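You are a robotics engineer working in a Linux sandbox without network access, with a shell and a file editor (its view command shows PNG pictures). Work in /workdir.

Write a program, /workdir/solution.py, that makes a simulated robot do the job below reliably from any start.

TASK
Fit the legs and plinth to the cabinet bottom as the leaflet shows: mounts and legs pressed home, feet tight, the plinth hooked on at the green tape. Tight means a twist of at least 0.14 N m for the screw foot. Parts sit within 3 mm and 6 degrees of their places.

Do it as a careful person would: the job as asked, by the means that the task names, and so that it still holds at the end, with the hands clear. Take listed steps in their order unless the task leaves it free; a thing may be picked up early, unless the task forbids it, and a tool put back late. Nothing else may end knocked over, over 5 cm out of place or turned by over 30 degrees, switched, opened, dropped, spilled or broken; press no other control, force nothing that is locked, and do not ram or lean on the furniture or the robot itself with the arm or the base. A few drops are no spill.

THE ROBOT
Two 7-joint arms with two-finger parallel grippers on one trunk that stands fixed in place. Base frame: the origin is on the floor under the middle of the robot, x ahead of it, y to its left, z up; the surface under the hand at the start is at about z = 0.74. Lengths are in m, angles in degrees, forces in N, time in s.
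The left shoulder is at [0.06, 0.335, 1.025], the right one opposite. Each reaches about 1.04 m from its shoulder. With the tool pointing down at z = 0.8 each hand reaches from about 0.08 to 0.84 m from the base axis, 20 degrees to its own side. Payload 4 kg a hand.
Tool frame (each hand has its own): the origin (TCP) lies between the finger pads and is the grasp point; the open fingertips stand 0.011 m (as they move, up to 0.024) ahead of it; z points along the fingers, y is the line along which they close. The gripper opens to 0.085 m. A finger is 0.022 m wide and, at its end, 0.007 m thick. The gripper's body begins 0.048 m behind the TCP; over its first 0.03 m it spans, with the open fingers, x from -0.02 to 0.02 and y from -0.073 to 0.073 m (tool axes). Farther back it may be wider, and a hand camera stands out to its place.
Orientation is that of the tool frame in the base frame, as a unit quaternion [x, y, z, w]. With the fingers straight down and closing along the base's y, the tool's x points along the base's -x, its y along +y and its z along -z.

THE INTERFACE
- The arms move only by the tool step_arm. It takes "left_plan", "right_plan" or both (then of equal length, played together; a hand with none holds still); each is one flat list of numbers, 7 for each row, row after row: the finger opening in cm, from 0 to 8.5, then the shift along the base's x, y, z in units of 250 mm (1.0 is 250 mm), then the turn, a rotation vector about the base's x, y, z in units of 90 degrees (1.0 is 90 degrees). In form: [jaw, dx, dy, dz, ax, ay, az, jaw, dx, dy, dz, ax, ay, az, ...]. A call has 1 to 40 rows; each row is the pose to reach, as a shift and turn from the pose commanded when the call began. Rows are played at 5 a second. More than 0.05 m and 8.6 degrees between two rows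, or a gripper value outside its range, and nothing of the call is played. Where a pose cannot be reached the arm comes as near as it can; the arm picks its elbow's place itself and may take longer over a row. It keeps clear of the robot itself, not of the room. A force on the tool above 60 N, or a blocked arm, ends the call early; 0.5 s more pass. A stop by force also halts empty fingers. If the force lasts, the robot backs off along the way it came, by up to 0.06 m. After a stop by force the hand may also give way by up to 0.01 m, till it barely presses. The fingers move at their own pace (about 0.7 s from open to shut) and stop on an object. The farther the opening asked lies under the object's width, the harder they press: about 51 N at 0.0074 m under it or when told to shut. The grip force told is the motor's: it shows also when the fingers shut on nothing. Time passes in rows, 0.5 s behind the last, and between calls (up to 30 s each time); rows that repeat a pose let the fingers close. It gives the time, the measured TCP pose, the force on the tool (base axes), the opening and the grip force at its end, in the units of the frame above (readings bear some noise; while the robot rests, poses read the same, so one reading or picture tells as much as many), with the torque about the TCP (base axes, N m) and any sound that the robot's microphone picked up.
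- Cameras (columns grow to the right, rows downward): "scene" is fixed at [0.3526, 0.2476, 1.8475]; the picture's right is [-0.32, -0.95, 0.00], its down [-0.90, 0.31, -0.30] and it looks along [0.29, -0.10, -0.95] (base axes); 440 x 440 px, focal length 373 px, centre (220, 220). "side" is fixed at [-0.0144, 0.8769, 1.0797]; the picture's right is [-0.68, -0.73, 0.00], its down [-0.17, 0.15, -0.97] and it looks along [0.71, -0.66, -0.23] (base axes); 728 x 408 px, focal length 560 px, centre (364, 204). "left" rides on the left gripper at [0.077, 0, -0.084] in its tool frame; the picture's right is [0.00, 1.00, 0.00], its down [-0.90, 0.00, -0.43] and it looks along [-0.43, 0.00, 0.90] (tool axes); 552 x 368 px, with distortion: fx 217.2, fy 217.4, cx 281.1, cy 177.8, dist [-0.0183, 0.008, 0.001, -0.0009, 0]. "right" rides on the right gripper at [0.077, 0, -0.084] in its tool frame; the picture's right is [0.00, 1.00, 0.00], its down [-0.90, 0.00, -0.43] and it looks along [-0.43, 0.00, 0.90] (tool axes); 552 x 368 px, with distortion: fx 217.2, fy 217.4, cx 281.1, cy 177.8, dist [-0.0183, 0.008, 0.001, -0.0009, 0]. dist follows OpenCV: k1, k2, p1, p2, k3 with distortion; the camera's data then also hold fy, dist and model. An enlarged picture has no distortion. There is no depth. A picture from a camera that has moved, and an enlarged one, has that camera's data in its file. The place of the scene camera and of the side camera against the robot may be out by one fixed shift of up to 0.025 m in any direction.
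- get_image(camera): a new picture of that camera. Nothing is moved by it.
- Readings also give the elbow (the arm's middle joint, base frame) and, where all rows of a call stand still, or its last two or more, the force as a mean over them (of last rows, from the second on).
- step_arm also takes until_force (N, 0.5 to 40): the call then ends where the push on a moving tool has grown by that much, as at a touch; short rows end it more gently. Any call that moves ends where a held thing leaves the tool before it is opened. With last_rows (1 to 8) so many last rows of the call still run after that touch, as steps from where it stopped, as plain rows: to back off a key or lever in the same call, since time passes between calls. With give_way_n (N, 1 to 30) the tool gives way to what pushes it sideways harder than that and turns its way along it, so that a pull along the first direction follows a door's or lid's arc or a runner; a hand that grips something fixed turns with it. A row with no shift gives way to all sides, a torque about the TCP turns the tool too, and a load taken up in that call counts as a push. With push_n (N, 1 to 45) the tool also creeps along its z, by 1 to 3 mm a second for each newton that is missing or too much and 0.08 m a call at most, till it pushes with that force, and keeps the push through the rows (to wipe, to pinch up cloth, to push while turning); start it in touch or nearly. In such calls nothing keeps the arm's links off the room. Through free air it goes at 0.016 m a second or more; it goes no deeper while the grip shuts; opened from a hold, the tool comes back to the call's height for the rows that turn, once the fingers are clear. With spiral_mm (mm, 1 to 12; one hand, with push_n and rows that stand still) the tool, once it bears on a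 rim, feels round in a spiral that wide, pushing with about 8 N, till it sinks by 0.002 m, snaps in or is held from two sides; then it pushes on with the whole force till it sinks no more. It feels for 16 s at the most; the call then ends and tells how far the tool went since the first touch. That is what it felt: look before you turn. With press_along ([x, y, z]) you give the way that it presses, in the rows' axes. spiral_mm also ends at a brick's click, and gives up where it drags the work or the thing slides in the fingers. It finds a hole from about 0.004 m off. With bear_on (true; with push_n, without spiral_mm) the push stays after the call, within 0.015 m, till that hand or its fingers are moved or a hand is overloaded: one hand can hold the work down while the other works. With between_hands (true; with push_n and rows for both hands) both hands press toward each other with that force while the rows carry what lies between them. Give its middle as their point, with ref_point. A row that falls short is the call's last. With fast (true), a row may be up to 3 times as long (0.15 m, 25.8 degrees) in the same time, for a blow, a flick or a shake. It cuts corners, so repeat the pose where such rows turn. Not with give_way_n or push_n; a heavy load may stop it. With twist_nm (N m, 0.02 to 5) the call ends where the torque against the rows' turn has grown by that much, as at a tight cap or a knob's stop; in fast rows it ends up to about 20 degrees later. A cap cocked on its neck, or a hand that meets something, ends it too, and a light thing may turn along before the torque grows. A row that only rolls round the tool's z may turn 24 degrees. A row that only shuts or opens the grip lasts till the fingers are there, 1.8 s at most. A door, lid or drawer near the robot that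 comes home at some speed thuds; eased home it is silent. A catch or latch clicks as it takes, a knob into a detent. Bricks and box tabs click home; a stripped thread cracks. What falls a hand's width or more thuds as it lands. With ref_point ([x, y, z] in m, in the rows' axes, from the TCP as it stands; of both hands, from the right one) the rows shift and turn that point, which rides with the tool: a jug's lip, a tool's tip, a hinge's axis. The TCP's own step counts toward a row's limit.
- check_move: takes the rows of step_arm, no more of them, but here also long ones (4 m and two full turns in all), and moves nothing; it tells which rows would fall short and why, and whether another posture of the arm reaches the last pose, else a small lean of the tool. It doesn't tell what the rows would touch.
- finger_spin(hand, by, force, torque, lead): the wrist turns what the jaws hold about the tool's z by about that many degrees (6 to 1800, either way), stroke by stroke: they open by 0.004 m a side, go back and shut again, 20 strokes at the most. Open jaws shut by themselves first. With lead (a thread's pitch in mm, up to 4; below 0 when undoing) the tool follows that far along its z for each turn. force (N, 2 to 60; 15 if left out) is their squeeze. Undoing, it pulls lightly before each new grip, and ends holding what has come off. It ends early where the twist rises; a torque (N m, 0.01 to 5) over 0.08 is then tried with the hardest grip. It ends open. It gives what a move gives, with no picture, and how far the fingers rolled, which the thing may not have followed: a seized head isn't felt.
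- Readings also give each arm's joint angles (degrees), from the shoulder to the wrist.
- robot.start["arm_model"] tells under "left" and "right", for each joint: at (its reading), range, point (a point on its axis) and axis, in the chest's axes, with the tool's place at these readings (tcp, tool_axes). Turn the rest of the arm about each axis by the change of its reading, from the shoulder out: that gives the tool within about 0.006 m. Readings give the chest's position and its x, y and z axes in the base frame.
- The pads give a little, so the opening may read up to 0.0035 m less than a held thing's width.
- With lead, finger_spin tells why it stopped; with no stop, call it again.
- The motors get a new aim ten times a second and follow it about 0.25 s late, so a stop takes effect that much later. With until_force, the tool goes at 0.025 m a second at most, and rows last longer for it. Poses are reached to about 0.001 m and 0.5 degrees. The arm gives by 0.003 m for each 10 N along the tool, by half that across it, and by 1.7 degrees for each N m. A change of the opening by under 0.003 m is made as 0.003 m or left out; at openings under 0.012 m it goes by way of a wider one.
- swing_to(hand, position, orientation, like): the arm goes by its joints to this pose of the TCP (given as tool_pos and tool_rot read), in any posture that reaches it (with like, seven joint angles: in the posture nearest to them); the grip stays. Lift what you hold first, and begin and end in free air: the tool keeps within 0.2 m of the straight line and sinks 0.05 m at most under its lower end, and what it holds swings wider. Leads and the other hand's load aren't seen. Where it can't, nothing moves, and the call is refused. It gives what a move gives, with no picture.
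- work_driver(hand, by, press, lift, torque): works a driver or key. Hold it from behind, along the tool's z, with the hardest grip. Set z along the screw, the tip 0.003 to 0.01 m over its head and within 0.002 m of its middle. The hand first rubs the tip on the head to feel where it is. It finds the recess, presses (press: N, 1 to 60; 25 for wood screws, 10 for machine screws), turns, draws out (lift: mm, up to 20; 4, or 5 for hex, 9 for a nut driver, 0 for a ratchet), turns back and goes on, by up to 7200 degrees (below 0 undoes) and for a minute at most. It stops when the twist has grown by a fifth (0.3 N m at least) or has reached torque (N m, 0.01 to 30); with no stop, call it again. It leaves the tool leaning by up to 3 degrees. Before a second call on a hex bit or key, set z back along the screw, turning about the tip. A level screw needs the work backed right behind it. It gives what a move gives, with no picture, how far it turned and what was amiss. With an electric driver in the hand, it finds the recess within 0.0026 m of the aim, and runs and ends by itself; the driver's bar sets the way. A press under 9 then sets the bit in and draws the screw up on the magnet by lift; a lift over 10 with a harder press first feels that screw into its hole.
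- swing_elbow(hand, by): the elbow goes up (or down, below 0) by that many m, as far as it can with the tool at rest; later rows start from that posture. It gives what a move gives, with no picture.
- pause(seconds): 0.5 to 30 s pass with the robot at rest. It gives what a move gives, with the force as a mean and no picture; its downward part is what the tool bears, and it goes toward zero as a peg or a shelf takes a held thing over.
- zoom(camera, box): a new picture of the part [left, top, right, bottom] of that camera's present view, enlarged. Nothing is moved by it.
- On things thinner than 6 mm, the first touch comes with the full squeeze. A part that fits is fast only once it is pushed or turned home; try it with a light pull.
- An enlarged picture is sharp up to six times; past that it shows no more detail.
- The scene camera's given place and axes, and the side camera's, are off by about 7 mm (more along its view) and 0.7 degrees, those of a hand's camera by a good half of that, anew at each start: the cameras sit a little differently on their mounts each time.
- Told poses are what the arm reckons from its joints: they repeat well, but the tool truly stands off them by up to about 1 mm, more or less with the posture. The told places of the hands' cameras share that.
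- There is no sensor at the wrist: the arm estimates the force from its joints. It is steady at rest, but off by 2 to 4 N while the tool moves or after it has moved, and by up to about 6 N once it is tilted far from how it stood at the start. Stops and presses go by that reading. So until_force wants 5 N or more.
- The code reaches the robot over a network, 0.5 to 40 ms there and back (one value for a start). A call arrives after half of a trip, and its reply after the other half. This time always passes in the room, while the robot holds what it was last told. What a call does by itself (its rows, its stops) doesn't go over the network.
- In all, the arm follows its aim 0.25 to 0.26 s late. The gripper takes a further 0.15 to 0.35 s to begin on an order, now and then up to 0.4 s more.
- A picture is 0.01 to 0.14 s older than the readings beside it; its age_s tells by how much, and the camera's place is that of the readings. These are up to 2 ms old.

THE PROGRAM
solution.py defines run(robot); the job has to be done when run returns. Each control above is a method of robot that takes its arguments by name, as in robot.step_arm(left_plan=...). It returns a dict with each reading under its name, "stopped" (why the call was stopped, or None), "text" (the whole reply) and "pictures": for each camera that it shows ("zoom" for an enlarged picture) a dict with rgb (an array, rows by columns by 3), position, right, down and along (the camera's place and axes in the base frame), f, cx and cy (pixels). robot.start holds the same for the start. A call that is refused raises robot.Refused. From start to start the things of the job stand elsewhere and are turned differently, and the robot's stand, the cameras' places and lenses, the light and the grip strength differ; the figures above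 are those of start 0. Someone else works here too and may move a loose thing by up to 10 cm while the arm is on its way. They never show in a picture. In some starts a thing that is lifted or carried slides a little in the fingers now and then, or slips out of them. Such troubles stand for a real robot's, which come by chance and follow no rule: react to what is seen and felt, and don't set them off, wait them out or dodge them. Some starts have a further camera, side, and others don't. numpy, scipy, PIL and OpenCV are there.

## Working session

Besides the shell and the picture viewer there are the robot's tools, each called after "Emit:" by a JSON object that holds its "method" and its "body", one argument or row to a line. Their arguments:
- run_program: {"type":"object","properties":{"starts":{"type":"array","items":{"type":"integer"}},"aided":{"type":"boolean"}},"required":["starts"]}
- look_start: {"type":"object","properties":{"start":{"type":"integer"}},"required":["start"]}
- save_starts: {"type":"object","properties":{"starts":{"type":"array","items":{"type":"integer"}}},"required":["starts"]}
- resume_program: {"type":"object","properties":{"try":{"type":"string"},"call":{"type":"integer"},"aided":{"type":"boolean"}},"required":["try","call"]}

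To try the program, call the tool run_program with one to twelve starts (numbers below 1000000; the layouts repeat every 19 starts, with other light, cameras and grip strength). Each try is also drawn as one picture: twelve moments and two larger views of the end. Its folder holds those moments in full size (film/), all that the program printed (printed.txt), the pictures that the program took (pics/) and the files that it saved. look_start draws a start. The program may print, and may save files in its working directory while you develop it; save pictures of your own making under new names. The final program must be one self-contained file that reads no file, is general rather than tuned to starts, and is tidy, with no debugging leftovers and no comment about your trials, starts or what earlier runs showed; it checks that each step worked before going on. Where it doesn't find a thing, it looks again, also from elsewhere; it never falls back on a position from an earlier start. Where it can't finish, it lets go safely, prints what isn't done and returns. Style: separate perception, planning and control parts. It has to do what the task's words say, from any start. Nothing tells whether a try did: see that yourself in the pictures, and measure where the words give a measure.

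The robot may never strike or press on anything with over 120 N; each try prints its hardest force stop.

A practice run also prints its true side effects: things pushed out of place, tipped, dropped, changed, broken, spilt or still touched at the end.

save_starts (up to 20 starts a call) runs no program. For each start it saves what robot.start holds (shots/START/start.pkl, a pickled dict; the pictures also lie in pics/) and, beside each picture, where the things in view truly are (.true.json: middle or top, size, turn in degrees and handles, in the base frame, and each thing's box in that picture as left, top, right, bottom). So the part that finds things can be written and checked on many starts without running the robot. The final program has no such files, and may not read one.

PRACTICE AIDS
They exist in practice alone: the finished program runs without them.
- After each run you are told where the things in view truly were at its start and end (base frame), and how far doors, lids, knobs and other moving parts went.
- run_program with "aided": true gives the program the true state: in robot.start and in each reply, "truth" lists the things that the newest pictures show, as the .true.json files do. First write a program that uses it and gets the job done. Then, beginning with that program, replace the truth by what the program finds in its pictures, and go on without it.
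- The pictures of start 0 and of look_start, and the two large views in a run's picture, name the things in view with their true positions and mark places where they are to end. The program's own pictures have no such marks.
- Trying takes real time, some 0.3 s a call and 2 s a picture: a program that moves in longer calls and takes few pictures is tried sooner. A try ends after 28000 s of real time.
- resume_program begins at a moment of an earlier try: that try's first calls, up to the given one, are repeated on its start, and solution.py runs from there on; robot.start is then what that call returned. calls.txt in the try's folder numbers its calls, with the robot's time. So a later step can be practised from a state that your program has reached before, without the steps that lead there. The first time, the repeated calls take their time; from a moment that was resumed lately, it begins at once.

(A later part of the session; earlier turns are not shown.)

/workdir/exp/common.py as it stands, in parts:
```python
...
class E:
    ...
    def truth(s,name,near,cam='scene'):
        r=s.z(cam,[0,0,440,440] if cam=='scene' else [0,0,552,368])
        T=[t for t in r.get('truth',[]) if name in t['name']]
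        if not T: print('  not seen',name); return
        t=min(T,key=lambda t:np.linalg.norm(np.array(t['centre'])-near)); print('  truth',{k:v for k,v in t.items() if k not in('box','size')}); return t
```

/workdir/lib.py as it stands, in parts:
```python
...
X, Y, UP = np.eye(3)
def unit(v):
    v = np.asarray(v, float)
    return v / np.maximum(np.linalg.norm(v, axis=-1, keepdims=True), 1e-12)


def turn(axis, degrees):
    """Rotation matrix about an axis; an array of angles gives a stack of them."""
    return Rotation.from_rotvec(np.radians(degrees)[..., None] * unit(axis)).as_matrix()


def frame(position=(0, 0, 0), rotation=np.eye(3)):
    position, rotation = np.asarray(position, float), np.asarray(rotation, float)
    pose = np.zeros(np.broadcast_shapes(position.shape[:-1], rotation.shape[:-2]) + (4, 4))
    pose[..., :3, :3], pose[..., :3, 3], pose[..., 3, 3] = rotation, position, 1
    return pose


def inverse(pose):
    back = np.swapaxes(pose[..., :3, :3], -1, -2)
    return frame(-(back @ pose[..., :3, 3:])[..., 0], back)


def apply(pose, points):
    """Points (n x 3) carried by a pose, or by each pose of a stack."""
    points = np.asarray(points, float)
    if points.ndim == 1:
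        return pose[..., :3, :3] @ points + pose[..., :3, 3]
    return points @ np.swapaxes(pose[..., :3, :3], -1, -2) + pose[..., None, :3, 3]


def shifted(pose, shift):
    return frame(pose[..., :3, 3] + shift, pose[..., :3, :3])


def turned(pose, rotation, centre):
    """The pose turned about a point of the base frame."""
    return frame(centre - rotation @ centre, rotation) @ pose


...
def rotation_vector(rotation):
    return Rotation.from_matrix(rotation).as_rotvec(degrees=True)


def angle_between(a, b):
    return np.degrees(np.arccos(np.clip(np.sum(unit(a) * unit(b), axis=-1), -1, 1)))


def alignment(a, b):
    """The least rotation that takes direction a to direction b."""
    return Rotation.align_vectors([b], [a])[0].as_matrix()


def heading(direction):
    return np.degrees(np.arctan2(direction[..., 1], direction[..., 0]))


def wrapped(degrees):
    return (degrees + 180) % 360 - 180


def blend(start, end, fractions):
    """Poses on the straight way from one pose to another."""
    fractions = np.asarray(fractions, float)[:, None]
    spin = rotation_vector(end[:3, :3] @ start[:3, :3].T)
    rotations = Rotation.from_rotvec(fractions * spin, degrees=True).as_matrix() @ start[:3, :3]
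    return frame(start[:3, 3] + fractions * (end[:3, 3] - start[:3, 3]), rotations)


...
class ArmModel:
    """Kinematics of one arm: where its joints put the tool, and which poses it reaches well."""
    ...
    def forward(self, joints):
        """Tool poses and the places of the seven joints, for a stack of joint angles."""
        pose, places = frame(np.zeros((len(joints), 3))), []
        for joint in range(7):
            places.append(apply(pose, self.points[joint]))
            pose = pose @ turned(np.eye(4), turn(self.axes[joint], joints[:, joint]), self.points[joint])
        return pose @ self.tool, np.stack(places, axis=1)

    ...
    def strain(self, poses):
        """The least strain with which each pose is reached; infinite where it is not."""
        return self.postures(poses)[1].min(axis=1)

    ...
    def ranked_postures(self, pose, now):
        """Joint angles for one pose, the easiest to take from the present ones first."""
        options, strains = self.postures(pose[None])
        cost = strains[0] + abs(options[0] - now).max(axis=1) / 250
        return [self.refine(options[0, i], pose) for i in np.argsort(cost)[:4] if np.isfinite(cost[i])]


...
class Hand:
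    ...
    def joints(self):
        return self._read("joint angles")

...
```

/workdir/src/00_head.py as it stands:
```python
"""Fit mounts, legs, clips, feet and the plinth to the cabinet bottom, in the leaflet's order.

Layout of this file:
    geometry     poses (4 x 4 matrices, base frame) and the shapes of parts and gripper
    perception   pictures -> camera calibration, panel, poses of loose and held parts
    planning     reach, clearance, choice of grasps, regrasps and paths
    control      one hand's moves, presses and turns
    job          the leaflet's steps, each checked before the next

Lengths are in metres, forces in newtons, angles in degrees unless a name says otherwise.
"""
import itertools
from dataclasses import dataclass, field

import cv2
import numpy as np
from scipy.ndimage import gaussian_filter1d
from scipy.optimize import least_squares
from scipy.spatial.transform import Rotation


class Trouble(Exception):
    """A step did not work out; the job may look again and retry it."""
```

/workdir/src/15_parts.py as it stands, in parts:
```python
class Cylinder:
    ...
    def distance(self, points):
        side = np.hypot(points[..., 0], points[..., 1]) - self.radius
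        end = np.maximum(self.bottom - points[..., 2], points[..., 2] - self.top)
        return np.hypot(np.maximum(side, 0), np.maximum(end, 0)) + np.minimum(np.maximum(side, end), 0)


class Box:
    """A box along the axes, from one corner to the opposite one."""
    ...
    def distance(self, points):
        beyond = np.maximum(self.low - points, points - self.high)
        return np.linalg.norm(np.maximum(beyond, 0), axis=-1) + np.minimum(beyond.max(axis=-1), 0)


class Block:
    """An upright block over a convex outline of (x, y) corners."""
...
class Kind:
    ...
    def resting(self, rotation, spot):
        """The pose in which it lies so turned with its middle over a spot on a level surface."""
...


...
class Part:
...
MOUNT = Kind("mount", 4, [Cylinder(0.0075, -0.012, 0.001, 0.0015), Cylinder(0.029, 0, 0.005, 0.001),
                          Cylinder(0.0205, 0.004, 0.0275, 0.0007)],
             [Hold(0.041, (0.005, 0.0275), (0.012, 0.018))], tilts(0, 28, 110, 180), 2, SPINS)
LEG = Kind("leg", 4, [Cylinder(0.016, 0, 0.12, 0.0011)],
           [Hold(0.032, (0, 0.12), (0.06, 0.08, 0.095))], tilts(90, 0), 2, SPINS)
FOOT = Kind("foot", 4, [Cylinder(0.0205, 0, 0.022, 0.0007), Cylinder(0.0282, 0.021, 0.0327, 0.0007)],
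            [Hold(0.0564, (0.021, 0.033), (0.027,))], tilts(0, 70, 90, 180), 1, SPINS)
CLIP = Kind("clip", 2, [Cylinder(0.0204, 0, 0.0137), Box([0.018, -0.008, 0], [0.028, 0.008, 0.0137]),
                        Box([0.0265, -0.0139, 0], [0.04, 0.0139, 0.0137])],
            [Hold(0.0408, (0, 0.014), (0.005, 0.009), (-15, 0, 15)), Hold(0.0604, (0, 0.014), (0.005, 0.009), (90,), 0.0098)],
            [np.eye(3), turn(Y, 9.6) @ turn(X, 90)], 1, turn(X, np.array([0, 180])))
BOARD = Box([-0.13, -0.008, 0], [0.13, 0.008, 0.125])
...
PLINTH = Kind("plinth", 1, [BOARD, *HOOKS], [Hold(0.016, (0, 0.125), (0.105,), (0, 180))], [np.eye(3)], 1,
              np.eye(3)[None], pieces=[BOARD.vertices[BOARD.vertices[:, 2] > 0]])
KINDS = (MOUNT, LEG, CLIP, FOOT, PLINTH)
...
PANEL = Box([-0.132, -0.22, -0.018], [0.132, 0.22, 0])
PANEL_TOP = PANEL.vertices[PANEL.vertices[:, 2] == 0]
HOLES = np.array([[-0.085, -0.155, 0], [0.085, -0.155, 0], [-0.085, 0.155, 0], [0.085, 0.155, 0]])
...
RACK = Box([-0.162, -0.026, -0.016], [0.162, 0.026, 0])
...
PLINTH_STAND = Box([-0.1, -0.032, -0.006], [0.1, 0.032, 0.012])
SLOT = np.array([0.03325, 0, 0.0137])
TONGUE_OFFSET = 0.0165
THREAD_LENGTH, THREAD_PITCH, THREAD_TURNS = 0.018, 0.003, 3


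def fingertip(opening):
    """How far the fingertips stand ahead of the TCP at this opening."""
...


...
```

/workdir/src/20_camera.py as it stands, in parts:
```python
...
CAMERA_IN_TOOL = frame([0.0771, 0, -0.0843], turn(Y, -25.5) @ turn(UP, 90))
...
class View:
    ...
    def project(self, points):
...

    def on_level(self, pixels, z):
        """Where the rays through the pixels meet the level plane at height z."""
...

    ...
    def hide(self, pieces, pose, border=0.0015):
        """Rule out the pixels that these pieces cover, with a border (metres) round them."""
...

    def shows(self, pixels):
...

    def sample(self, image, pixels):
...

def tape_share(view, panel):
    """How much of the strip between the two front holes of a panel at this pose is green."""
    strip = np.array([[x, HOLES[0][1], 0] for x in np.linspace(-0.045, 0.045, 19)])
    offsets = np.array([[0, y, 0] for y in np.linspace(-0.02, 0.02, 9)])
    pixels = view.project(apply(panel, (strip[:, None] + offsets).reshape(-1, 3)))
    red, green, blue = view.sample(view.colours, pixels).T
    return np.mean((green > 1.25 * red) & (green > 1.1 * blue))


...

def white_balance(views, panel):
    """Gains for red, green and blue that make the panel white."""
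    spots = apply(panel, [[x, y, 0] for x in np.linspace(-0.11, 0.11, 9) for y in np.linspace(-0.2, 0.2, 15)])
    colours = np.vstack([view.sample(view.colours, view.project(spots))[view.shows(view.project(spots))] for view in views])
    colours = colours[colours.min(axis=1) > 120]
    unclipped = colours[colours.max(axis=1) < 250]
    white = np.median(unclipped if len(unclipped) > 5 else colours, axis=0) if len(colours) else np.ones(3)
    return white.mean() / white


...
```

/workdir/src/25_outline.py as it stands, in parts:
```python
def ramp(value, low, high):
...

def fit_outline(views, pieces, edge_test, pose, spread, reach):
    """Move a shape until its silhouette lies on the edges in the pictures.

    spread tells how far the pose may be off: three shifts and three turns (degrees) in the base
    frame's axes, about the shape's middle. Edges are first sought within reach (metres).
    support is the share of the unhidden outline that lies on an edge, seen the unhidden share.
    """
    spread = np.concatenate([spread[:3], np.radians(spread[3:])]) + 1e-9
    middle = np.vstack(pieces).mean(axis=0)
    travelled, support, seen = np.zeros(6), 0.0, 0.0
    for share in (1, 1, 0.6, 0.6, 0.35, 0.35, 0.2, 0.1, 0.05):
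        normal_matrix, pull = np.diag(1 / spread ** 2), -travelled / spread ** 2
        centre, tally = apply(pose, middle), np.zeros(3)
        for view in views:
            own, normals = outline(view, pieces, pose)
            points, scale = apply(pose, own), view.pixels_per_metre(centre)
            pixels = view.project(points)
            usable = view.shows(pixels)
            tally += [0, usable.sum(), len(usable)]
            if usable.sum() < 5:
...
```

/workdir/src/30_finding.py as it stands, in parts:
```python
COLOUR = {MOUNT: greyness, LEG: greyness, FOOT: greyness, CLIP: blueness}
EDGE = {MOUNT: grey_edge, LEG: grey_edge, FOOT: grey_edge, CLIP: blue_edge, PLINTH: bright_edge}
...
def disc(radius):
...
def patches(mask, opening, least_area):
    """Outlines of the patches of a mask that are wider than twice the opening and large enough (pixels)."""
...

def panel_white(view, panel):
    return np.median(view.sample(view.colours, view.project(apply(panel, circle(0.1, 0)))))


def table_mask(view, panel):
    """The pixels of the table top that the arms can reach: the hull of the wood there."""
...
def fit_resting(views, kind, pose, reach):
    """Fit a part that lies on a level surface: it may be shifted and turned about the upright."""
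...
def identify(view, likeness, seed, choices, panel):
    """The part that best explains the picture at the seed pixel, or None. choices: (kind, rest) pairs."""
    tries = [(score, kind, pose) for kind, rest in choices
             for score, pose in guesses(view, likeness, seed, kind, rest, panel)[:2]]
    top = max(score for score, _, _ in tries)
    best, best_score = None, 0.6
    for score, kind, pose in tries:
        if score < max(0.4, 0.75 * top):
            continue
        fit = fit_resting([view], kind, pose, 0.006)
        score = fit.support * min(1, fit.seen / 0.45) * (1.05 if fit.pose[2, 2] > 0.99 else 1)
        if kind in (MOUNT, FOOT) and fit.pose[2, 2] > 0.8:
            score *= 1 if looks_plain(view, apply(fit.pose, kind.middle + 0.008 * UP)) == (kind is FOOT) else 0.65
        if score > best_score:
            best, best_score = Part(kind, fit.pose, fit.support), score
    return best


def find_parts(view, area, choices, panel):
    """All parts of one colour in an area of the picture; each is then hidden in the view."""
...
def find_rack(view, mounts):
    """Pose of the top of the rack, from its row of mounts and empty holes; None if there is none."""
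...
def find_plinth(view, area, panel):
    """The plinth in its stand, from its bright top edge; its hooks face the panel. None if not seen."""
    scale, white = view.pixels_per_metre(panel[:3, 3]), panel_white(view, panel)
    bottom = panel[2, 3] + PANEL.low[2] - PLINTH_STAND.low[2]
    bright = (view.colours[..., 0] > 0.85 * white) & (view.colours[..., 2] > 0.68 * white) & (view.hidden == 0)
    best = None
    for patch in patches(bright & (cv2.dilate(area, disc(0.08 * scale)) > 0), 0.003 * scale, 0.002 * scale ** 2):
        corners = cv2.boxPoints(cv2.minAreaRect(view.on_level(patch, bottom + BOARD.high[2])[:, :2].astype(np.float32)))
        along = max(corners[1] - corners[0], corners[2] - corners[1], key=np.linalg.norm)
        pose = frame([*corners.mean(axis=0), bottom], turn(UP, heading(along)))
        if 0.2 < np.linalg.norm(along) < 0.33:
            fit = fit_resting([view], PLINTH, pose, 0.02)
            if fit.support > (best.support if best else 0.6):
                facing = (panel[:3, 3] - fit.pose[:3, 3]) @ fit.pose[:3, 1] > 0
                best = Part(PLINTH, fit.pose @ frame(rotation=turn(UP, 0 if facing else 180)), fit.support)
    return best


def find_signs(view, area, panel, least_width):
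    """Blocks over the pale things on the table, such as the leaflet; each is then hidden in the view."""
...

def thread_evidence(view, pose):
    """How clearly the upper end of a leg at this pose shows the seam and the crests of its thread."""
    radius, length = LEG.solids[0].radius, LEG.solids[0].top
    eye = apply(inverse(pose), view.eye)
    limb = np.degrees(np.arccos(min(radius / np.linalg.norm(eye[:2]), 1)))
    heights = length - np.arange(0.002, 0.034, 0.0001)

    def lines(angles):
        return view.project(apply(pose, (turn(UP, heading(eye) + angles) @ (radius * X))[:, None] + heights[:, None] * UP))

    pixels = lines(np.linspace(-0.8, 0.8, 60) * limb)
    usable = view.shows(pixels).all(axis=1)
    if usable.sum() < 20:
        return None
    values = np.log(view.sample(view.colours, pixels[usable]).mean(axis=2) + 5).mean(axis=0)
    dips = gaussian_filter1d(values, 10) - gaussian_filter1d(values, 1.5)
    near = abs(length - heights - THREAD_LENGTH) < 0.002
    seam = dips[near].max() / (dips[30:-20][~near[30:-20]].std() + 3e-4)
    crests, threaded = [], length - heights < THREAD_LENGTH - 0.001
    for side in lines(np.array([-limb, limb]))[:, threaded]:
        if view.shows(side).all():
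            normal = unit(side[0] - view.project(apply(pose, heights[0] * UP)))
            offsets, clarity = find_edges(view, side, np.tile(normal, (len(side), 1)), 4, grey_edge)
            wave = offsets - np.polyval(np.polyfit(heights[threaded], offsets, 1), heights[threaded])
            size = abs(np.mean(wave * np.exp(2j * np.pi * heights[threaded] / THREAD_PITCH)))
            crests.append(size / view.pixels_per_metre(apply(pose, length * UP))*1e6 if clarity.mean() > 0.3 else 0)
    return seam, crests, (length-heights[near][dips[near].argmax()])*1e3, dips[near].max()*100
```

```bash
cd /workdir; python3 - <<'EOF'
s=open('src/30_finding.py').read()
a=s.index('def thread_evidence')
s=s[:a]+'''def seam_clarity(view, pose):
    """How far a dark ring stands out of the noise where the thread of a leg at this pose would end."""
    radius, length = LEG.solids[0].radius, LEG.solids[0].top
    depths = np.arange(0.005, 0.034, 0.0001)
    rim = turn(UP, heading(apply(inverse(pose), view.eye)) + np.linspace(-65, 65, 60)) @ (radius * X)
    pixels = view.project(apply(pose, rim[:, None] + (length - depths)[:, None] * UP))
    usable = view.shows(pixels).all(axis=1)
    if usable.sum() < 20:
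        return 0.0
    values = np.log(view.sample(view.colours, pixels[usable]).mean(axis=2) + 5).mean(axis=0)
    dips = gaussian_filter1d(values, 10) - gaussian_filter1d(values, 1.5)
    near = abs(depths - THREAD_LENGTH) < 0.002
    return dips[near].max() / (dips[~near][10:-10].std() + 3e-4)


def refind(view, part, panel):
    """The part as it lies at or close by its known place, turned as little as may be; None if it is not there."""
    kind = part.kind
    if kind is PLINTH:
        fit = fit_resting([view], kind, part.pose, 0.008)
        return Part(kind, fit.pose, fit.support) if fit.support > 0.6 and fit.seen > 0.4 else None
    rests = [rest for rest in kind.rests if abs(angle_between(rest[:, 2], UP) - angle_between(part.pose[:3, 2], UP)) < 35]
    likeness = COLOUR[kind](view.colours).astype(np.float32)
    found = identify(view, likeness, view.project(part.middle), [(kind, rest) for rest in rests or kind.rests], panel)
    if found and kind.round:
        axis = found.pose[:3, 2] * (np.sign(found.pose[:3, 2] @ part.pose[:3, 2]) if kind is LEG else 1)
        rotation = alignment(part.pose[:3, 2], axis) @ part.pose[:3, :3]
        found.pose = frame(found.middle - rotation @ kind.middle, rotation)
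    return found


def find_held(view, kind, grasp):
    """A held part's pose in the tool frame, starting from where it is believed to be; None if it is not seen."""
    tool = view.told @ inverse(CAMERA_IN_TOOL)
    spread = [0.004, 0.0005, 0.004, 0.7, 6, 0.7 if kind is not CLIP else 3]
    best = None
    for pitch, reach in ((0, 0.004), (0, 0.015), (-15, 0.015), (15, 0.015), (-35, 0.015), (35, 0.015)):
        start = tool @ turned(grasp, turn(Y, pitch), 0.01 * UP)
        fit = fit_outline([view], kind.pieces, EDGE[kind], start, spread, reach, tool[:3, :3])
        if fit.seen > 0.1 and fit.support > (best.support + 0.1 if best else 0.55):
            best = fit
        if best and best.support > 0.8:
            break
    return inverse(tool) @ best.pose if best else None
'''
s=s.replace('''        score = fit.support * min(1, fit.seen / 0.45) *''','''        score = fit.support * min(1, fit.seen / (0.75 if kind is LEG else 0.45)) *''')
s=s.replace("Part(kind, fit.pose, fit.support), score","Part(kind, fit.pose, score + 0.2 * fit.seen), score")
s=s.replace('''def panel_white(view, panel):''','''def rectangle(view, patch, z):
    """(pose with x along its longer side, length, width) of the least rectangle round a patch at height z."""
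    corners = cv2.boxPoints(cv2.minAreaRect(view.on_level(patch, z)[:, :2].astype(np.float32)))
    across, along = sorted([corners[1] - corners[0], corners[2] - corners[1]], key=np.linalg.norm)
    return frame([*corners.mean(axis=0), z], turn(UP, heading(along))), np.linalg.norm(along), np.linalg.norm(across)


def tape_share(view, panel):
    """How much of the strip between the two front holes of a panel at this pose is green."""
    strip = [[x, HOLES[0][1] + y, 0] for x in np.linspace(-0.045, 0.045, 19) for y in np.linspace(-0.02, 0.02, 9)]
    red, green, blue = view.sample(view.colours, view.project(apply(panel, strip))).T
    return np.mean((green > 1.25 * red) & (green > 1.1 * blue))


def find_panel(view, z):
    """Pose of the panel's top at height z, with the green tape on its -y side; None if it is not seen."""
    whiteness = cv2.blur(view.colours.min(axis=2), (3, 3))
    scale = view.focal / (view.eye[2] - z)
    for share in (0.8, 0.7, 0.88, 0.6):
        for patch in patches(whiteness > share * np.percentile(whiteness, 98.5), 0.012 * scale, 0.04 * scale ** 2):
            pose, length, width = rectangle(view, patch, z)
            pose = max((pose @ frame(rotation=turn(UP, angle)) for angle in (90, -90)), key=lambda p: tape_share(view, p))
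            if np.allclose([width, length], 2 * PANEL.high[:2], rtol=0.1) and tape_share(view, pose) > 0.08:
                return fit_outline([view], [PANEL_TOP], bright_edge, pose, [0.01, 0.01, 0, 0, 0, 3], 0.012).pose
    return None


def panel_white(view, panel):''')
s=s.replace('''        corners = cv2.boxPoints(cv2.minAreaRect(view.on_level(patch, bottom + BOARD.high[2])[:, :2].astype(np.float32)))
        along = max(corners[1] - corners[0], corners[2] - corners[1], key=np.linalg.norm)
        pose = frame([*corners.mean(axis=0), bottom], turn(UP, heading(along)))
        if 0.2 < np.linalg.norm(along) < 0.33:
            fit = fit_resting([view], PLINTH, pose, 0.02)''','''        top, length, _ = rectangle(view, patch, bottom + BOARD.high[2])
        if 0.2 < length < 0.33:
            fit = fit_resting([view], PLINTH, shifted(top, -BOARD.high[2] * UP), 0.02)''')
open('src/30_finding.py','w').write(s)
s=open('src/20_camera.py').read()
a=s.index('def tape_share'); b=s.index('def white_balance')
s=s[:a]+s[b:]
open('src/20_camera.py','w').write(s)
s=open('src/25_outline.py').read()
s=s.replace("def fit_outline(views, pieces, edge_test, pose, spread, reach):","def fit_outline(views, pieces, edge_test, pose, spread, reach, axes=np.eye(3)):")
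s=s.replace('''three shifts and three turns (degrees) in the base
    frame's axes, about the shape's middle.''','''three shifts and three turns (degrees) in the
    given axes, about the shape's middle.''')
s=s.replace('''    middle = np.vstack(pieces).mean(axis=0)
    travelled''','''    basis = np.kron(np.eye(2), axes)
    stiffness = basis @ np.diag(1 / spread ** 2) @ basis.T
    middle = np.vstack(pieces).mean(axis=0)
    travelled''').replace("np.diag(1 / spread ** 2), -travelled / spread ** 2","stiffness.copy(), -stiffness @ travelled").replace("np.radians(spread[3:])]) + 1e-9","np.radians(spread[3:])]) + 1e-6")
open('src/25_outline.py','w').write(s)
s=open('src/15_parts.py').read()
s=s.replace("THREAD_LENGTH, THREAD_PITCH, THREAD_TURNS = 0.018, 0.003, 3\n",'''THREAD_LENGTH, THREAD_PITCH, THREAD_TURNS = 0.0195, 0.003, 3

# Where each kind sits over its hole, and how far above that it first meets what takes it.
SEATS = {MOUNT: frame(), LEG: frame(0.005 * UP), CLIP: frame(0.028 * UP, turn(UP, -90)), FOOT: frame(0.105 * UP),
         PLINTH: frame([-HOLES[0][0], -SLOT[0] - TONGUE_OFFSET, 0])}
ENTRY = {MOUNT: 0.012, LEG: 0.023, CLIP: 0.097, FOOT: 0.02, PLINTH: 0.017}
''').replace("PANEL_TOP =","TABLE = Box([-2, -2, -0.1], [2, 2, -0.018], spacing=4)\nPANEL_TOP =")
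s+='''

def hand_spheres(opening):
    """Spheres (x, y, z, radius in the tool frame) that fill the gripper, its camera and the wrist."""
    y, z = opening / 2, fingertip(opening)
    half = [[x, y + 0.004, z - back, 0.005] for x in (-0.006, 0.006) for back in (0.005, 0.018, 0.031)]
    half += [[0, y + 0.008, z - back, 0.007] for back in (0.013, 0.03)]
    half += [[x, across, depth, 0.006] for x in (-0.014, 0.014) for across, depth in ((0.012, -0.054), (y + 0.005, z - 0.054))]
    half += [[0, y + 0.017, z - 0.051, 0.016], [0, 0.044 + 0.11 * opening, -0.066 - 0.3 * opening, 0.021],
             [0, 0.015, -0.07, 0.022], [0.055, 0.025, -0.158, 0.03]]
    middle = [[-0.042, 0, -0.097, 0.021], [0.082, 0, -0.098, 0.023], [0.055, 0, -0.115, 0.018], [0, 0, -0.1, 0.041]]
    middle += [[0, 0, depth, 0.048] for depth in (-0.14, -0.19, -0.25, -0.31)]
    return np.vstack([half, np.array(half) * [1, -1, 1, 1], middle])
'''
open('src/15_parts.py','w').write(s)
s=open('src/00_head.py').read()
s=s.replace("import itertools\nfrom dataclasses import dataclass, field","import functools\nimport itertools\nfrom dataclasses import dataclass")
open('src/00_head.py','w').write(s)
EOF
cat > src/35_bench.py <<'EOF'
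class Bench:
    """What is known of the table: the panel, the parts fitted to it, the loose parts and the fixtures."""

    def __init__(self, panel):
        self.panel = panel
        self.fitted = {}
        self.loose = []
        self.signs = []
        self.rack = None

    def seat(self, kind, hole):
        return self.panel @ frame(HOLES[hole]) @ SEATS[kind]

    def record(self, kind, hole, pose=None):
        """Note a part as being on the panel: on its seat, or at the pose where it was measured."""
        self.fitted[kind, hole] = inverse(self.panel) @ (self.seat(kind, hole) if pose is None else pose)

    def part_at(self, kind, hole):
        return Part(kind, self.panel @ self.fitted[kind, hole])

    def parts(self):
        return self.loose + [self.part_at(*place) for place in self.fitted]

    def surfaces(self):
        return [(TABLE, self.panel), (PANEL, self.panel)]

    def things(self, without=None):
        """(solid, pose) of all that stands on the table or the panel, save one loose part."""
        parts = [part for part in self.parts() if part is not without]
        solids = [(solid, part.pose) for part in parts for solid in part.kind.solids]
        solids += [(PLINTH_STAND, part.pose) for part in parts if part.kind is PLINTH and part in self.loose]
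        return solids + [(sign, np.eye(4)) for sign in self.signs] + ([] if self.rack is None else [(RACK, self.rack)])

    def missing(self, kind):
        return kind.count - sum(part.kind is kind for part in self.parts())

    def hide_parts(self, view, nearer_than=None):
        """Rule out the known parts in a view, or only those that may stand in front of a point."""
        for part in self.parts():
            if nearer_than is None or np.linalg.norm(part.middle - nearer_than) > 0.02 and (
                    np.linalg.norm(part.middle - view.eye) < np.linalg.norm(nearer_than - view.eye) - 0.02):
                if np.all((apply(part.pose, part.kind.vertices) - view.eye) @ view.pose[:3, 2] > 0.01):
                    view.hide([solid.vertices for solid in part.kind.solids], part.pose, 0.002)

    def survey(self, view):
        """Find the panel and everything loose afresh in a view of the whole table."""
        panel = find_panel(view, self.panel[2, 3])
        if panel is None:
            raise Trouble("the panel is not seen")
        self.panel, self.loose = panel, []
        area = table_mask(view, panel)
        self.hide_parts(view)
        self.signs = find_signs(view, area, panel, 0.1)
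        plinth = find_plinth(view, area, panel) if self.missing(PLINTH) else None
        if plinth:
            self.loose.append(plinth)
            view.hide([BOARD.vertices], plinth.pose, 0)
        view.hidden |= 1 - cv2.erode(area, disc(2))
        self.gather(view, area)
        rack = find_rack(view, [part for part in self.loose if part.kind is MOUNT])
        self.rack = self.rack if rack is None else rack
        self.signs += find_signs(view, area, panel, 0)

    def gather(self, view, area):
        """Add the missing small parts that a view shows, trying first the ways in which parts are laid out."""
        for family, ways in itertools.product(((CLIP,), (MOUNT, LEG, FOOT)), ("laid_out", "rests")):
            choices = [(kind, rest) for kind in family if self.missing(kind) for rest in getattr(kind, ways)]
            hidden = view.hidden.copy()
            found = find_parts(view, area, choices, self.panel) if choices else []
            view.hidden = hidden
            for part in sorted(found, key=lambda part: -part.support):
                if self.missing(part.kind):
                    self.loose.append(part)
                    view.hide([solid.vertices for solid in part.kind.solids], part.pose, 0)
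EOF
cat > src/45_planner.py <<'EOF'
DOWN = turn(Y, 180)
JAW_PLAY = 0.016
STANDOFF = 0.07
GREATEST_LEAN = 76
REGRASP_COST = 1.5


def leaning(azimuth, lean, roll=0):
    """Tool rotation that leans off straight down toward an azimuth; with no roll the camera is on top."""
    return turn(UP, azimuth) @ turn(Y, -lean) @ turn(UP, 180 + roll) @ DOWN


def backed(tool, distance):
    return tool @ frame(-distance * UP)


def clearance(tools, spheres, solids):
    """For each tool pose, the least gap (at most 0.05) between spheres riding on it and the solids."""
    least = np.full(len(tools), 0.05)
    if not len(tools):
        return least
    centres, radii = apply(tools, spheres[:, :3]), spheres[:, 3]
    low, high = centres.min(axis=0) - radii[:, None] - 0.05, centres.max(axis=0) + radii[:, None] + 0.05
    for solid, pose in solids:
        corners = apply(pose, solid.vertices)
        near = np.all((high > corners.min(axis=0)) & (low < corners.max(axis=0)), axis=1)
        if near.any():
            gaps = solid.distance((centres[:, near] - pose[:3, 3]) @ pose[:3, :3]) - radii[near]
            least = np.minimum(least, gaps.min(axis=1))
    return least


def skin_spheres(kind, pose=np.eye(4)):
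    return np.column_stack([apply(pose, kind.skin), np.zeros(len(kind.skin))])


@functools.lru_cache(maxsize=None)
def grasps(kind):
    """The ways to pinch a part: tool poses in its frame, its width in each, and how poor each hold is."""
    found = []
    for hold in kind.holds:
        tip, spheres = fingertip(hold.width), hand_spheres(hold.width + 0.008)
        line = np.array([[hold.centre, 0, z] for z in np.arange(hold.heights[0] + 0.0005, hold.heights[1], 0.001)])
        for spin, pitch, station, bite in itertools.product(hold.spins, range(-180, 180, 15), hold.stations,
                                                            (0.004, 0.008, 0.0115, 0.018)):
            rotation = turn(UP, spin) @ turn(Y, pitch) @ DOWN
            tool = frame([hold.centre, 0, station] - (tip - bite) * rotation[:, 2], rotation)
            x, _, z = apply(inverse(tool), line).T
            contact = 0.001 * np.sum(ramp(np.minimum(0.011 - abs(x), np.minimum(tip - z, z - tip + 0.0375)), 0, 0.006))
            eye = apply(tool, CAMERA_IN_TOOL[:3, 3])
            if contact > 0.005 and (kind.distance(apply(tool, spheres[:, :3])) - spheres[:, 3]).min() > 0.0025:
                cost = 1.5 * max(1 - contact / min(0.025, np.ptp(hold.heights)), 0) + 0.003 * abs(wrapped(2 * spin) % 180)
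                if kind is LEG:
                    cost += 3 * abs(station - kind.middle[2]) + 1.5 * ramp(np.linalg.norm(eye[:2]), 0.07, 0.03)
                found.append((tool, hold.width, cost))
    return tuple(np.array(column) for column in zip(*found))


def crowding(bench, tools, width, without):
    """Cost of the hand standing at each pose and of leaving it backward; infinite where it would touch."""
    spheres, things = hand_spheres(width + JAW_PLAY), bench.things(without)
    lean = angle_between(tools[:, :3, 2], -UP)
    cost = np.where(lean < GREATEST_LEAN, 0.4 * (lean / 45) ** 2 + 1.5 * ramp(lean, 50, 75), np.inf)
    able = np.nonzero(np.isfinite(cost))[0]
    able = able[clearance(tools[able], np.vstack([spheres, hand_spheres(width)[:2]]), bench.surfaces()) > 0.0015]
    gaps = np.min([clearance(backed(tools[able], back), spheres, things) for back in (0, 0.025, 0.05)], axis=0)
    extra = np.full(len(tools), np.inf)
    extra[able] = np.where(gaps > 0.001, 2 * ramp(gaps, 0.014, 0) ** 2, np.inf)
    return cost + extra


def reaching(arm, tools, rise, cost):
    """The given costs plus the arm's strain at each pose and above it."""
    able = np.nonzero(np.isfinite(cost))[0]
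    total = np.full(len(tools), np.inf)
    if len(able):
        total[able] = cost[able] + np.maximum(arm.strain(tools[able]), arm.strain(shifted(tools[able], rise * UP)))
    return total


def grasp_table(bench, arms, part, pose, rise=0.06):
    """For each arm and grasp of a part at a pose: the least cost, and the tool pose that has it."""
    own, widths, poorness = grasps(part.kind)
    tools = pose @ part.kind.symmetries @ own[:, None]
    cost = np.empty(tools.shape[:2])
    for width in np.unique(widths):
        chosen = tools[widths == width]
        cost[widths == width] = crowding(bench, chosen.reshape(-1, 4, 4), width, part).reshape(chosen.shape[:2])
    costs = np.array([reaching(arm, tools.reshape(-1, 4, 4), rise, cost.ravel()).reshape(cost.shape) for arm in arms])
    return costs.min(axis=2) + poorness / 2, tools[np.arange(len(own)), costs.argmin(axis=2)]


def staging_poses(bench, part):
    """Free places on the panel where a part can be put down, to be taken up anew."""
    kind, poses = part.kind, []
    for (x, y), rest in itertools.product(((-0.07, 0), (0, -0.06), (0, 0.06)), kind.rests):
        if rest[2, 2] < 0.99 and kind is not LEG and part.pose[2, 2] > -0.3:
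            continue
        for yaw in [0] if kind.round and abs(rest[2, 2]) > 0.99 else range(0, 360, 45):
            pose = kind.resting(turn(UP, yaw) @ rest, apply(bench.panel, [x, y, 0]))
            if clearance(pose[None], skin_spheres(kind), bench.things(part))[0] > 0.015:
                poses.append(pose)
    return poses if kind is not PLINTH else []


@dataclass
class Move:
    """One hand takes a part at the tool pose pick and brings it to the pose destination."""
    cost: float
    arm: int
    pick: np.ndarray
    width: float
    destination: np.ndarray
    final: bool


def plan_move(bench, arms, part, goal):
    """The next move that brings a part toward its goal, by way of up to two places where it is taken anew."""
    start, picks = grasp_table(bench, arms, part, part.pose)
    end = grasp_table(bench, arms, part, goal, ENTRY[part.kind] + 0.03)[0]
    routes = [(start + end, goal)]
    stages = staging_poses(bench, part) if (start + end).min() > 2 * REGRASP_COST else []
    if stages:
        tables = np.array([grasp_table(bench, arms, part, stage)[0] for stage in stages])
        onward = (tables + end).min(axis=(1, 2))
        between = (tables[:, None] + tables).min(axis=(2, 3))
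        onward = np.minimum(onward, (between + REGRASP_COST + onward).min(axis=1))
        routes += [(start + table + REGRASP_COST + rest, stage) for table, rest, stage in zip(tables, onward, stages)]
    costs, destination = min(routes, key=lambda route: route[0].min())
    arm, grasp = np.unravel_index(costs.argmin(), costs.shape)
    if not np.isfinite(costs.min()):
        raise Trouble(f"there is no way to take the {part.kind.name} to its place")
    return Move(costs.min(), arm, picks[arm, grasp], grasps(part.kind)[1][grasp], destination, destination is goal)


def plan_release(bench, arm, load, goal, rise):
    """(cost, tool pose) with which the hand best brings its load to the goal."""
    tools = goal @ load.kind.symmetries @ inverse(load.grasp)
    costs = reaching(arm, tools, rise, crowding(bench, tools, load.width, None))
    return costs.min(), tools[costs.argmin()]


def camera_on(point, rotations, distance, upward):
    """Tool poses that show a point from a distance, above the picture's middle by the slope upward."""
    cameras = rotations @ CAMERA_IN_TOOL[:3, :3]
    return frame(point - distance * cameras @ unit([0, -upward, 1]), cameras) @ inverse(CAMERA_IN_TOOL)


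def plan_looks(bench, arms, point, distance, across=UP * 0):
    """(arm, tool pose) for looks at a point from clearly different sides, the best first.

    Rays are kept steep and, if a direction across is given, square to it.
    """
    rotations = np.array([leaning(azimuth, lean, roll) for azimuth in range(-120, 121, 20)
                          for lean in (0, 15, 30, 45, 60) for roll in (0, 90, 180, 270)])
    tools = camera_on(point, rotations, distance, 0.15)
    rays = unit(point - apply(tools, CAMERA_IN_TOOL[:3, 3]))
    cost = (angle_between(rays, -UP) / 50) ** 2 + 5 * (rays @ across) ** 2
    cost[clearance(tools, hand_spheres(0.085), bench.things() + bench.surfaces()) < 0.025] = np.inf
    costs = np.array([reaching(arm, tools, 0.02, cost) + 0.5 * abs(point[1] - arm.shoulder[1]) for arm in arms])
    while np.isfinite(costs.min()):
        arm, index = np.unravel_index(costs.argmin(), costs.shape)
        yield arm, tools[index]
        costs[:, angle_between(rays, rays[index]) < 20] = np.inf


def plan_strokes(bench, arms, centre):
    """(arm, tool poses) of clockwise strokes about the upright through a foot's disc, the best first."""
    plans = []
    for (index, arm), lean in itertools.product(enumerate(arms), (0, 12, 24, 36)):
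        rotations = np.array([leaning(heading(centre - arm.shoulder) + angle, lean) for angle in np.arange(90, -91, -7.5)])
        tools = backed(frame(centre, rotations), 0.008)
        gaps = clearance(tools, hand_spheres(0.075), [(solid, pose) for solid, pose in bench.things()
                                                      if np.linalg.norm((pose[:3, 3] - centre)[:2]) > 0.01])
        costs = reaching(arm, tools, 0.03, np.where(gaps > 0.005, 0.4 * (lean / 45) ** 2, np.inf))
        for rows in (16, 12, 8, 5):
            worst = np.lib.stride_tricks.sliding_window_view(costs, rows + 1).max(axis=1)
            plans.append((worst.min() + 16 / rows, index, tools[worst.argmin():worst.argmin() + rows + 1]))
    return [plan[1:] for plan in sorted(plans, key=lambda plan: plan[0]) if np.isfinite(plan[0])]


def along(waypoints, step, angle=7.5):
    """Poses along the straight ways between waypoints, no farther apart than a step and an angle."""
    poses = []
    for start, end in zip(waypoints, waypoints[1:]):
        count = max(np.linalg.norm(end[:3, 3] - start[:3, 3]) / step,
                    np.linalg.norm(rotation_vector(end[:3, :3] @ start[:3, :3].T)) / angle)
        poses.extend(blend(start, end, np.linspace(0, 1, int(count) + 2)[1:]))
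    return np.array(poses)


def plan_paths(bench, arm, joints, start, end, spheres):
    """Lists of waypoints from one tool pose to another that keep the spheres clear, the lowest first."""
    solids = bench.things() + bench.surfaces()
    margin = min(0.02, clearance(np.array([start, end]), spheres, solids).min() - 0.003)
    fractions = np.linspace(0, 1, 7)
    courses = [blend(start, end, fractions)]
    for posture in arm.ranked_postures(end, joints)[:1]:
        rotations = arm.forward(joints + fractions[1:-1, None] * (posture - joints))[0][:, :3, :3]
        courses.append(frame(courses[0][:, :3, 3], [start[:3, :3], *rotations, end[:3, :3]]))
        if abs(posture[6] - joints[6]) > 150:
            courses.reverse()
    top = max(start[2, 3], end[2, 3])
    for height, pull in sorted(itertools.product((0, top, *(top + np.array([0.03, 0.07, 0.12, 0.2]))), (0, 0.1, 0.2)),
                               key=lambda way: max(way[0], top - 0.01) + way[1]):
        for course in courses:
            middle = shifted(course, np.outer(np.maximum(height - course[:, 2, 3], 0), UP)
                             - np.outer(pull * np.sin(np.pi * fractions), X))
            waypoints = [start, *middle, end]
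            poses = along(waypoints, 0.015, 5)
            if clearance(poses, spheres, solids).min() >= margin and np.isfinite(arm.strain(poses[len(poses) // 8:])).all():
                yield waypoints
EOF
python3 build.py; cat > t_plan.py <<'EOF'
from t_common import *
import time,sys
KIND={'leg mount':MOUNT,'cabinet leg':LEG,'screw foot':FOOT,'plinth clip':CLIP,'plinth board':PLINTH}
def true_part(t):
    k=KIND[t['name']]; c=np.array(t['centre'])
    if k is PLINTH:
        R=turn(UP,t['yaw']+90); return Part(k,frame(c+R@[0,-0.005,-0.0625],R),1,True)
    R=turn(UP,t['yaw'])@turn(Y,t['tilt'])
    if k is CLIP: c=c-0.01*R[:,0]
    return Part(k,frame(c-R@k.middle,R),1,True)
def true_bench(T):
    pt=[t for t in T if 'panel' in t['name']][0]
    b=Bench(frame([*pt['centre'][:2],.758],turn(UP,pt['yaw']+90)))
    b.loose=[true_part(t) for t in T if t['name'] in KIND]
    return b
def arms_of(s):
    st=start(s); chest=frame(st['chest position'],np.array(st['chest axes']).T)
    return [ArmModel(st['arm_model'][h],chest) for h in('left','right')]
if __name__=='__main__':
  for k in KINDS: t=time.time(); print(k.name,len(grasps(k)[0]),'%.1f'%(time.time()-t))
  for s in map(int,sys.argv[1:]):
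    b=true_bench(truth(s)); arms=arms_of(s); out=[]; t0=time.time()
    b.signs=[Block(apply(b.panel,[[0.16,-.22,0],[0.16,.24,0],[.4,.3,0],[.4,-.25,0]])[:,:2],.74,1.05)]
    for kind,holes in ((MOUNT,(1,3,0,2)),(LEG,(1,3,0,2)),(CLIP,(1,0)),(FOOT,(1,3,0,2)),(PLINTH,(0,))):
        for hole in holes:
            c=[p for p in b.loose if p.kind is kind]
            if not c: out.append('none'); b.record(kind,hole); continue
            p=c[0]; txt=kind.name[0]+str(hole)+':'
            try:
                for _ in range(4):
                    m=plan_move(b,arms,p,b.seat(kind,hole))
                    txt+='%s%.1f/%.0f'%('LR'[m.arm],m.cost,angle_between(m.pick[:3,2],-UP))
                    if m.final: break
                    p.pose=m.destination; txt+='>'
            except Trouble as e: txt+='!!'
            b.loose.remove(p); b.record(kind,hole)
            if kind is FOOT:
                P=plan_strokes(b,arms,apply(b.seat(FOOT,hole),0.03*UP)); txt+='(%s%d,%.0f)'%('LR'[P[0][0]],len(P[0][1])-1,angle_between(P[0][1][0][:3,2],-UP)) if P else '(!!)'
            out.append(txt)
    print(s,' '.join(out),'%.0fs'%(time.time()-t0),flush=True)
EOF
python3 t_plan.py 0 5 16 18
```

```text
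1274 lines
mount 20 0.0
leg 238 0.1
clip 712 0.2
foot 96 0.0
plinth 46 0.0
0 m1:L0.6/15 m3:L0.4/0 m0:L0.4/0 m2:L2.5/24 l1:L0.2/15 l3:L1.2/45 l0:L2.9/33 l2:L3.9/15>L1.0/45 c1:R2.2/30 c0:L3.0/45 f1:R0.2/15(R16,36) f3:L0.1/15(L16,24) f0:R0.0/0(R16,0) f2:R0.4/30(L16,0) p0:R0.0/0 6s
5 m1:L0.6/15 m3:L0.4/0 m0:L0.4/0 m2:L0.9/30 l1:L2.4/30 l3:L1.0/45 l0:L2.8/33 l2:!! c1:L3.3/45 c0:R6.5/30>L1.9/45 f1:R0.2/15(R16,36) f3:R1.0/45(L16,24) f0:R0.0/0(R16,0) f2:R0.4/30(L16,0) p0:R0.0/0 6s
16 m1:L0.6/13 m3:L0.4/0 m0:L0.4/0 m2:!! l1:L1.0/45 l3:L1.1/45 l0:L3.1/15>R1.0/45 l2:!! c1:R3.5/30 c0:R5.3/30>R2.1/45 f1:R0.2/15(L16,36) f3:L0.1/15(L16,24) f0:R0.1/15(R16,0) f2:R1.6/45(L16,0) p0:R0.0/0 9s
18 m1:L0.6/15 m3:L0.4/0 m0:L0.4/0 m2:!! l1:L1.0/45 l3:L2.4/30 l0:L0.0/0 l2:L1.0/45 c1:L2.6/30 c0:L3.3/30 f1:L0.1/15(L16,24) f3:R1.5/45(L16,24) f0:R0.0/0(R16,0) f2:R0.4/30(L16,0) p0:R0.0/0 4s
```

```bash
cd /workdir && ls && wc -l src/*
```

```text
O.pkl
build.py
dev.py
exp
lib.py
montage.py
pics
runs
shots
solution.py
src
start0
t_cal.py
t_common.py
t_end.py
t_find.py
t_fing.py
t_plan.py
view
   24 src/00_head.py
   88 src/10_geometry.py
  176 src/15_parts.py
  138 src/20_camera.py
  132 src/25_outline.py
  262 src/30_finding.py
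   74 src/35_bench.py
   90 src/40_kinematics.py
  212 src/45_planner.py
   60 src/60_control.py
 1256 total
```

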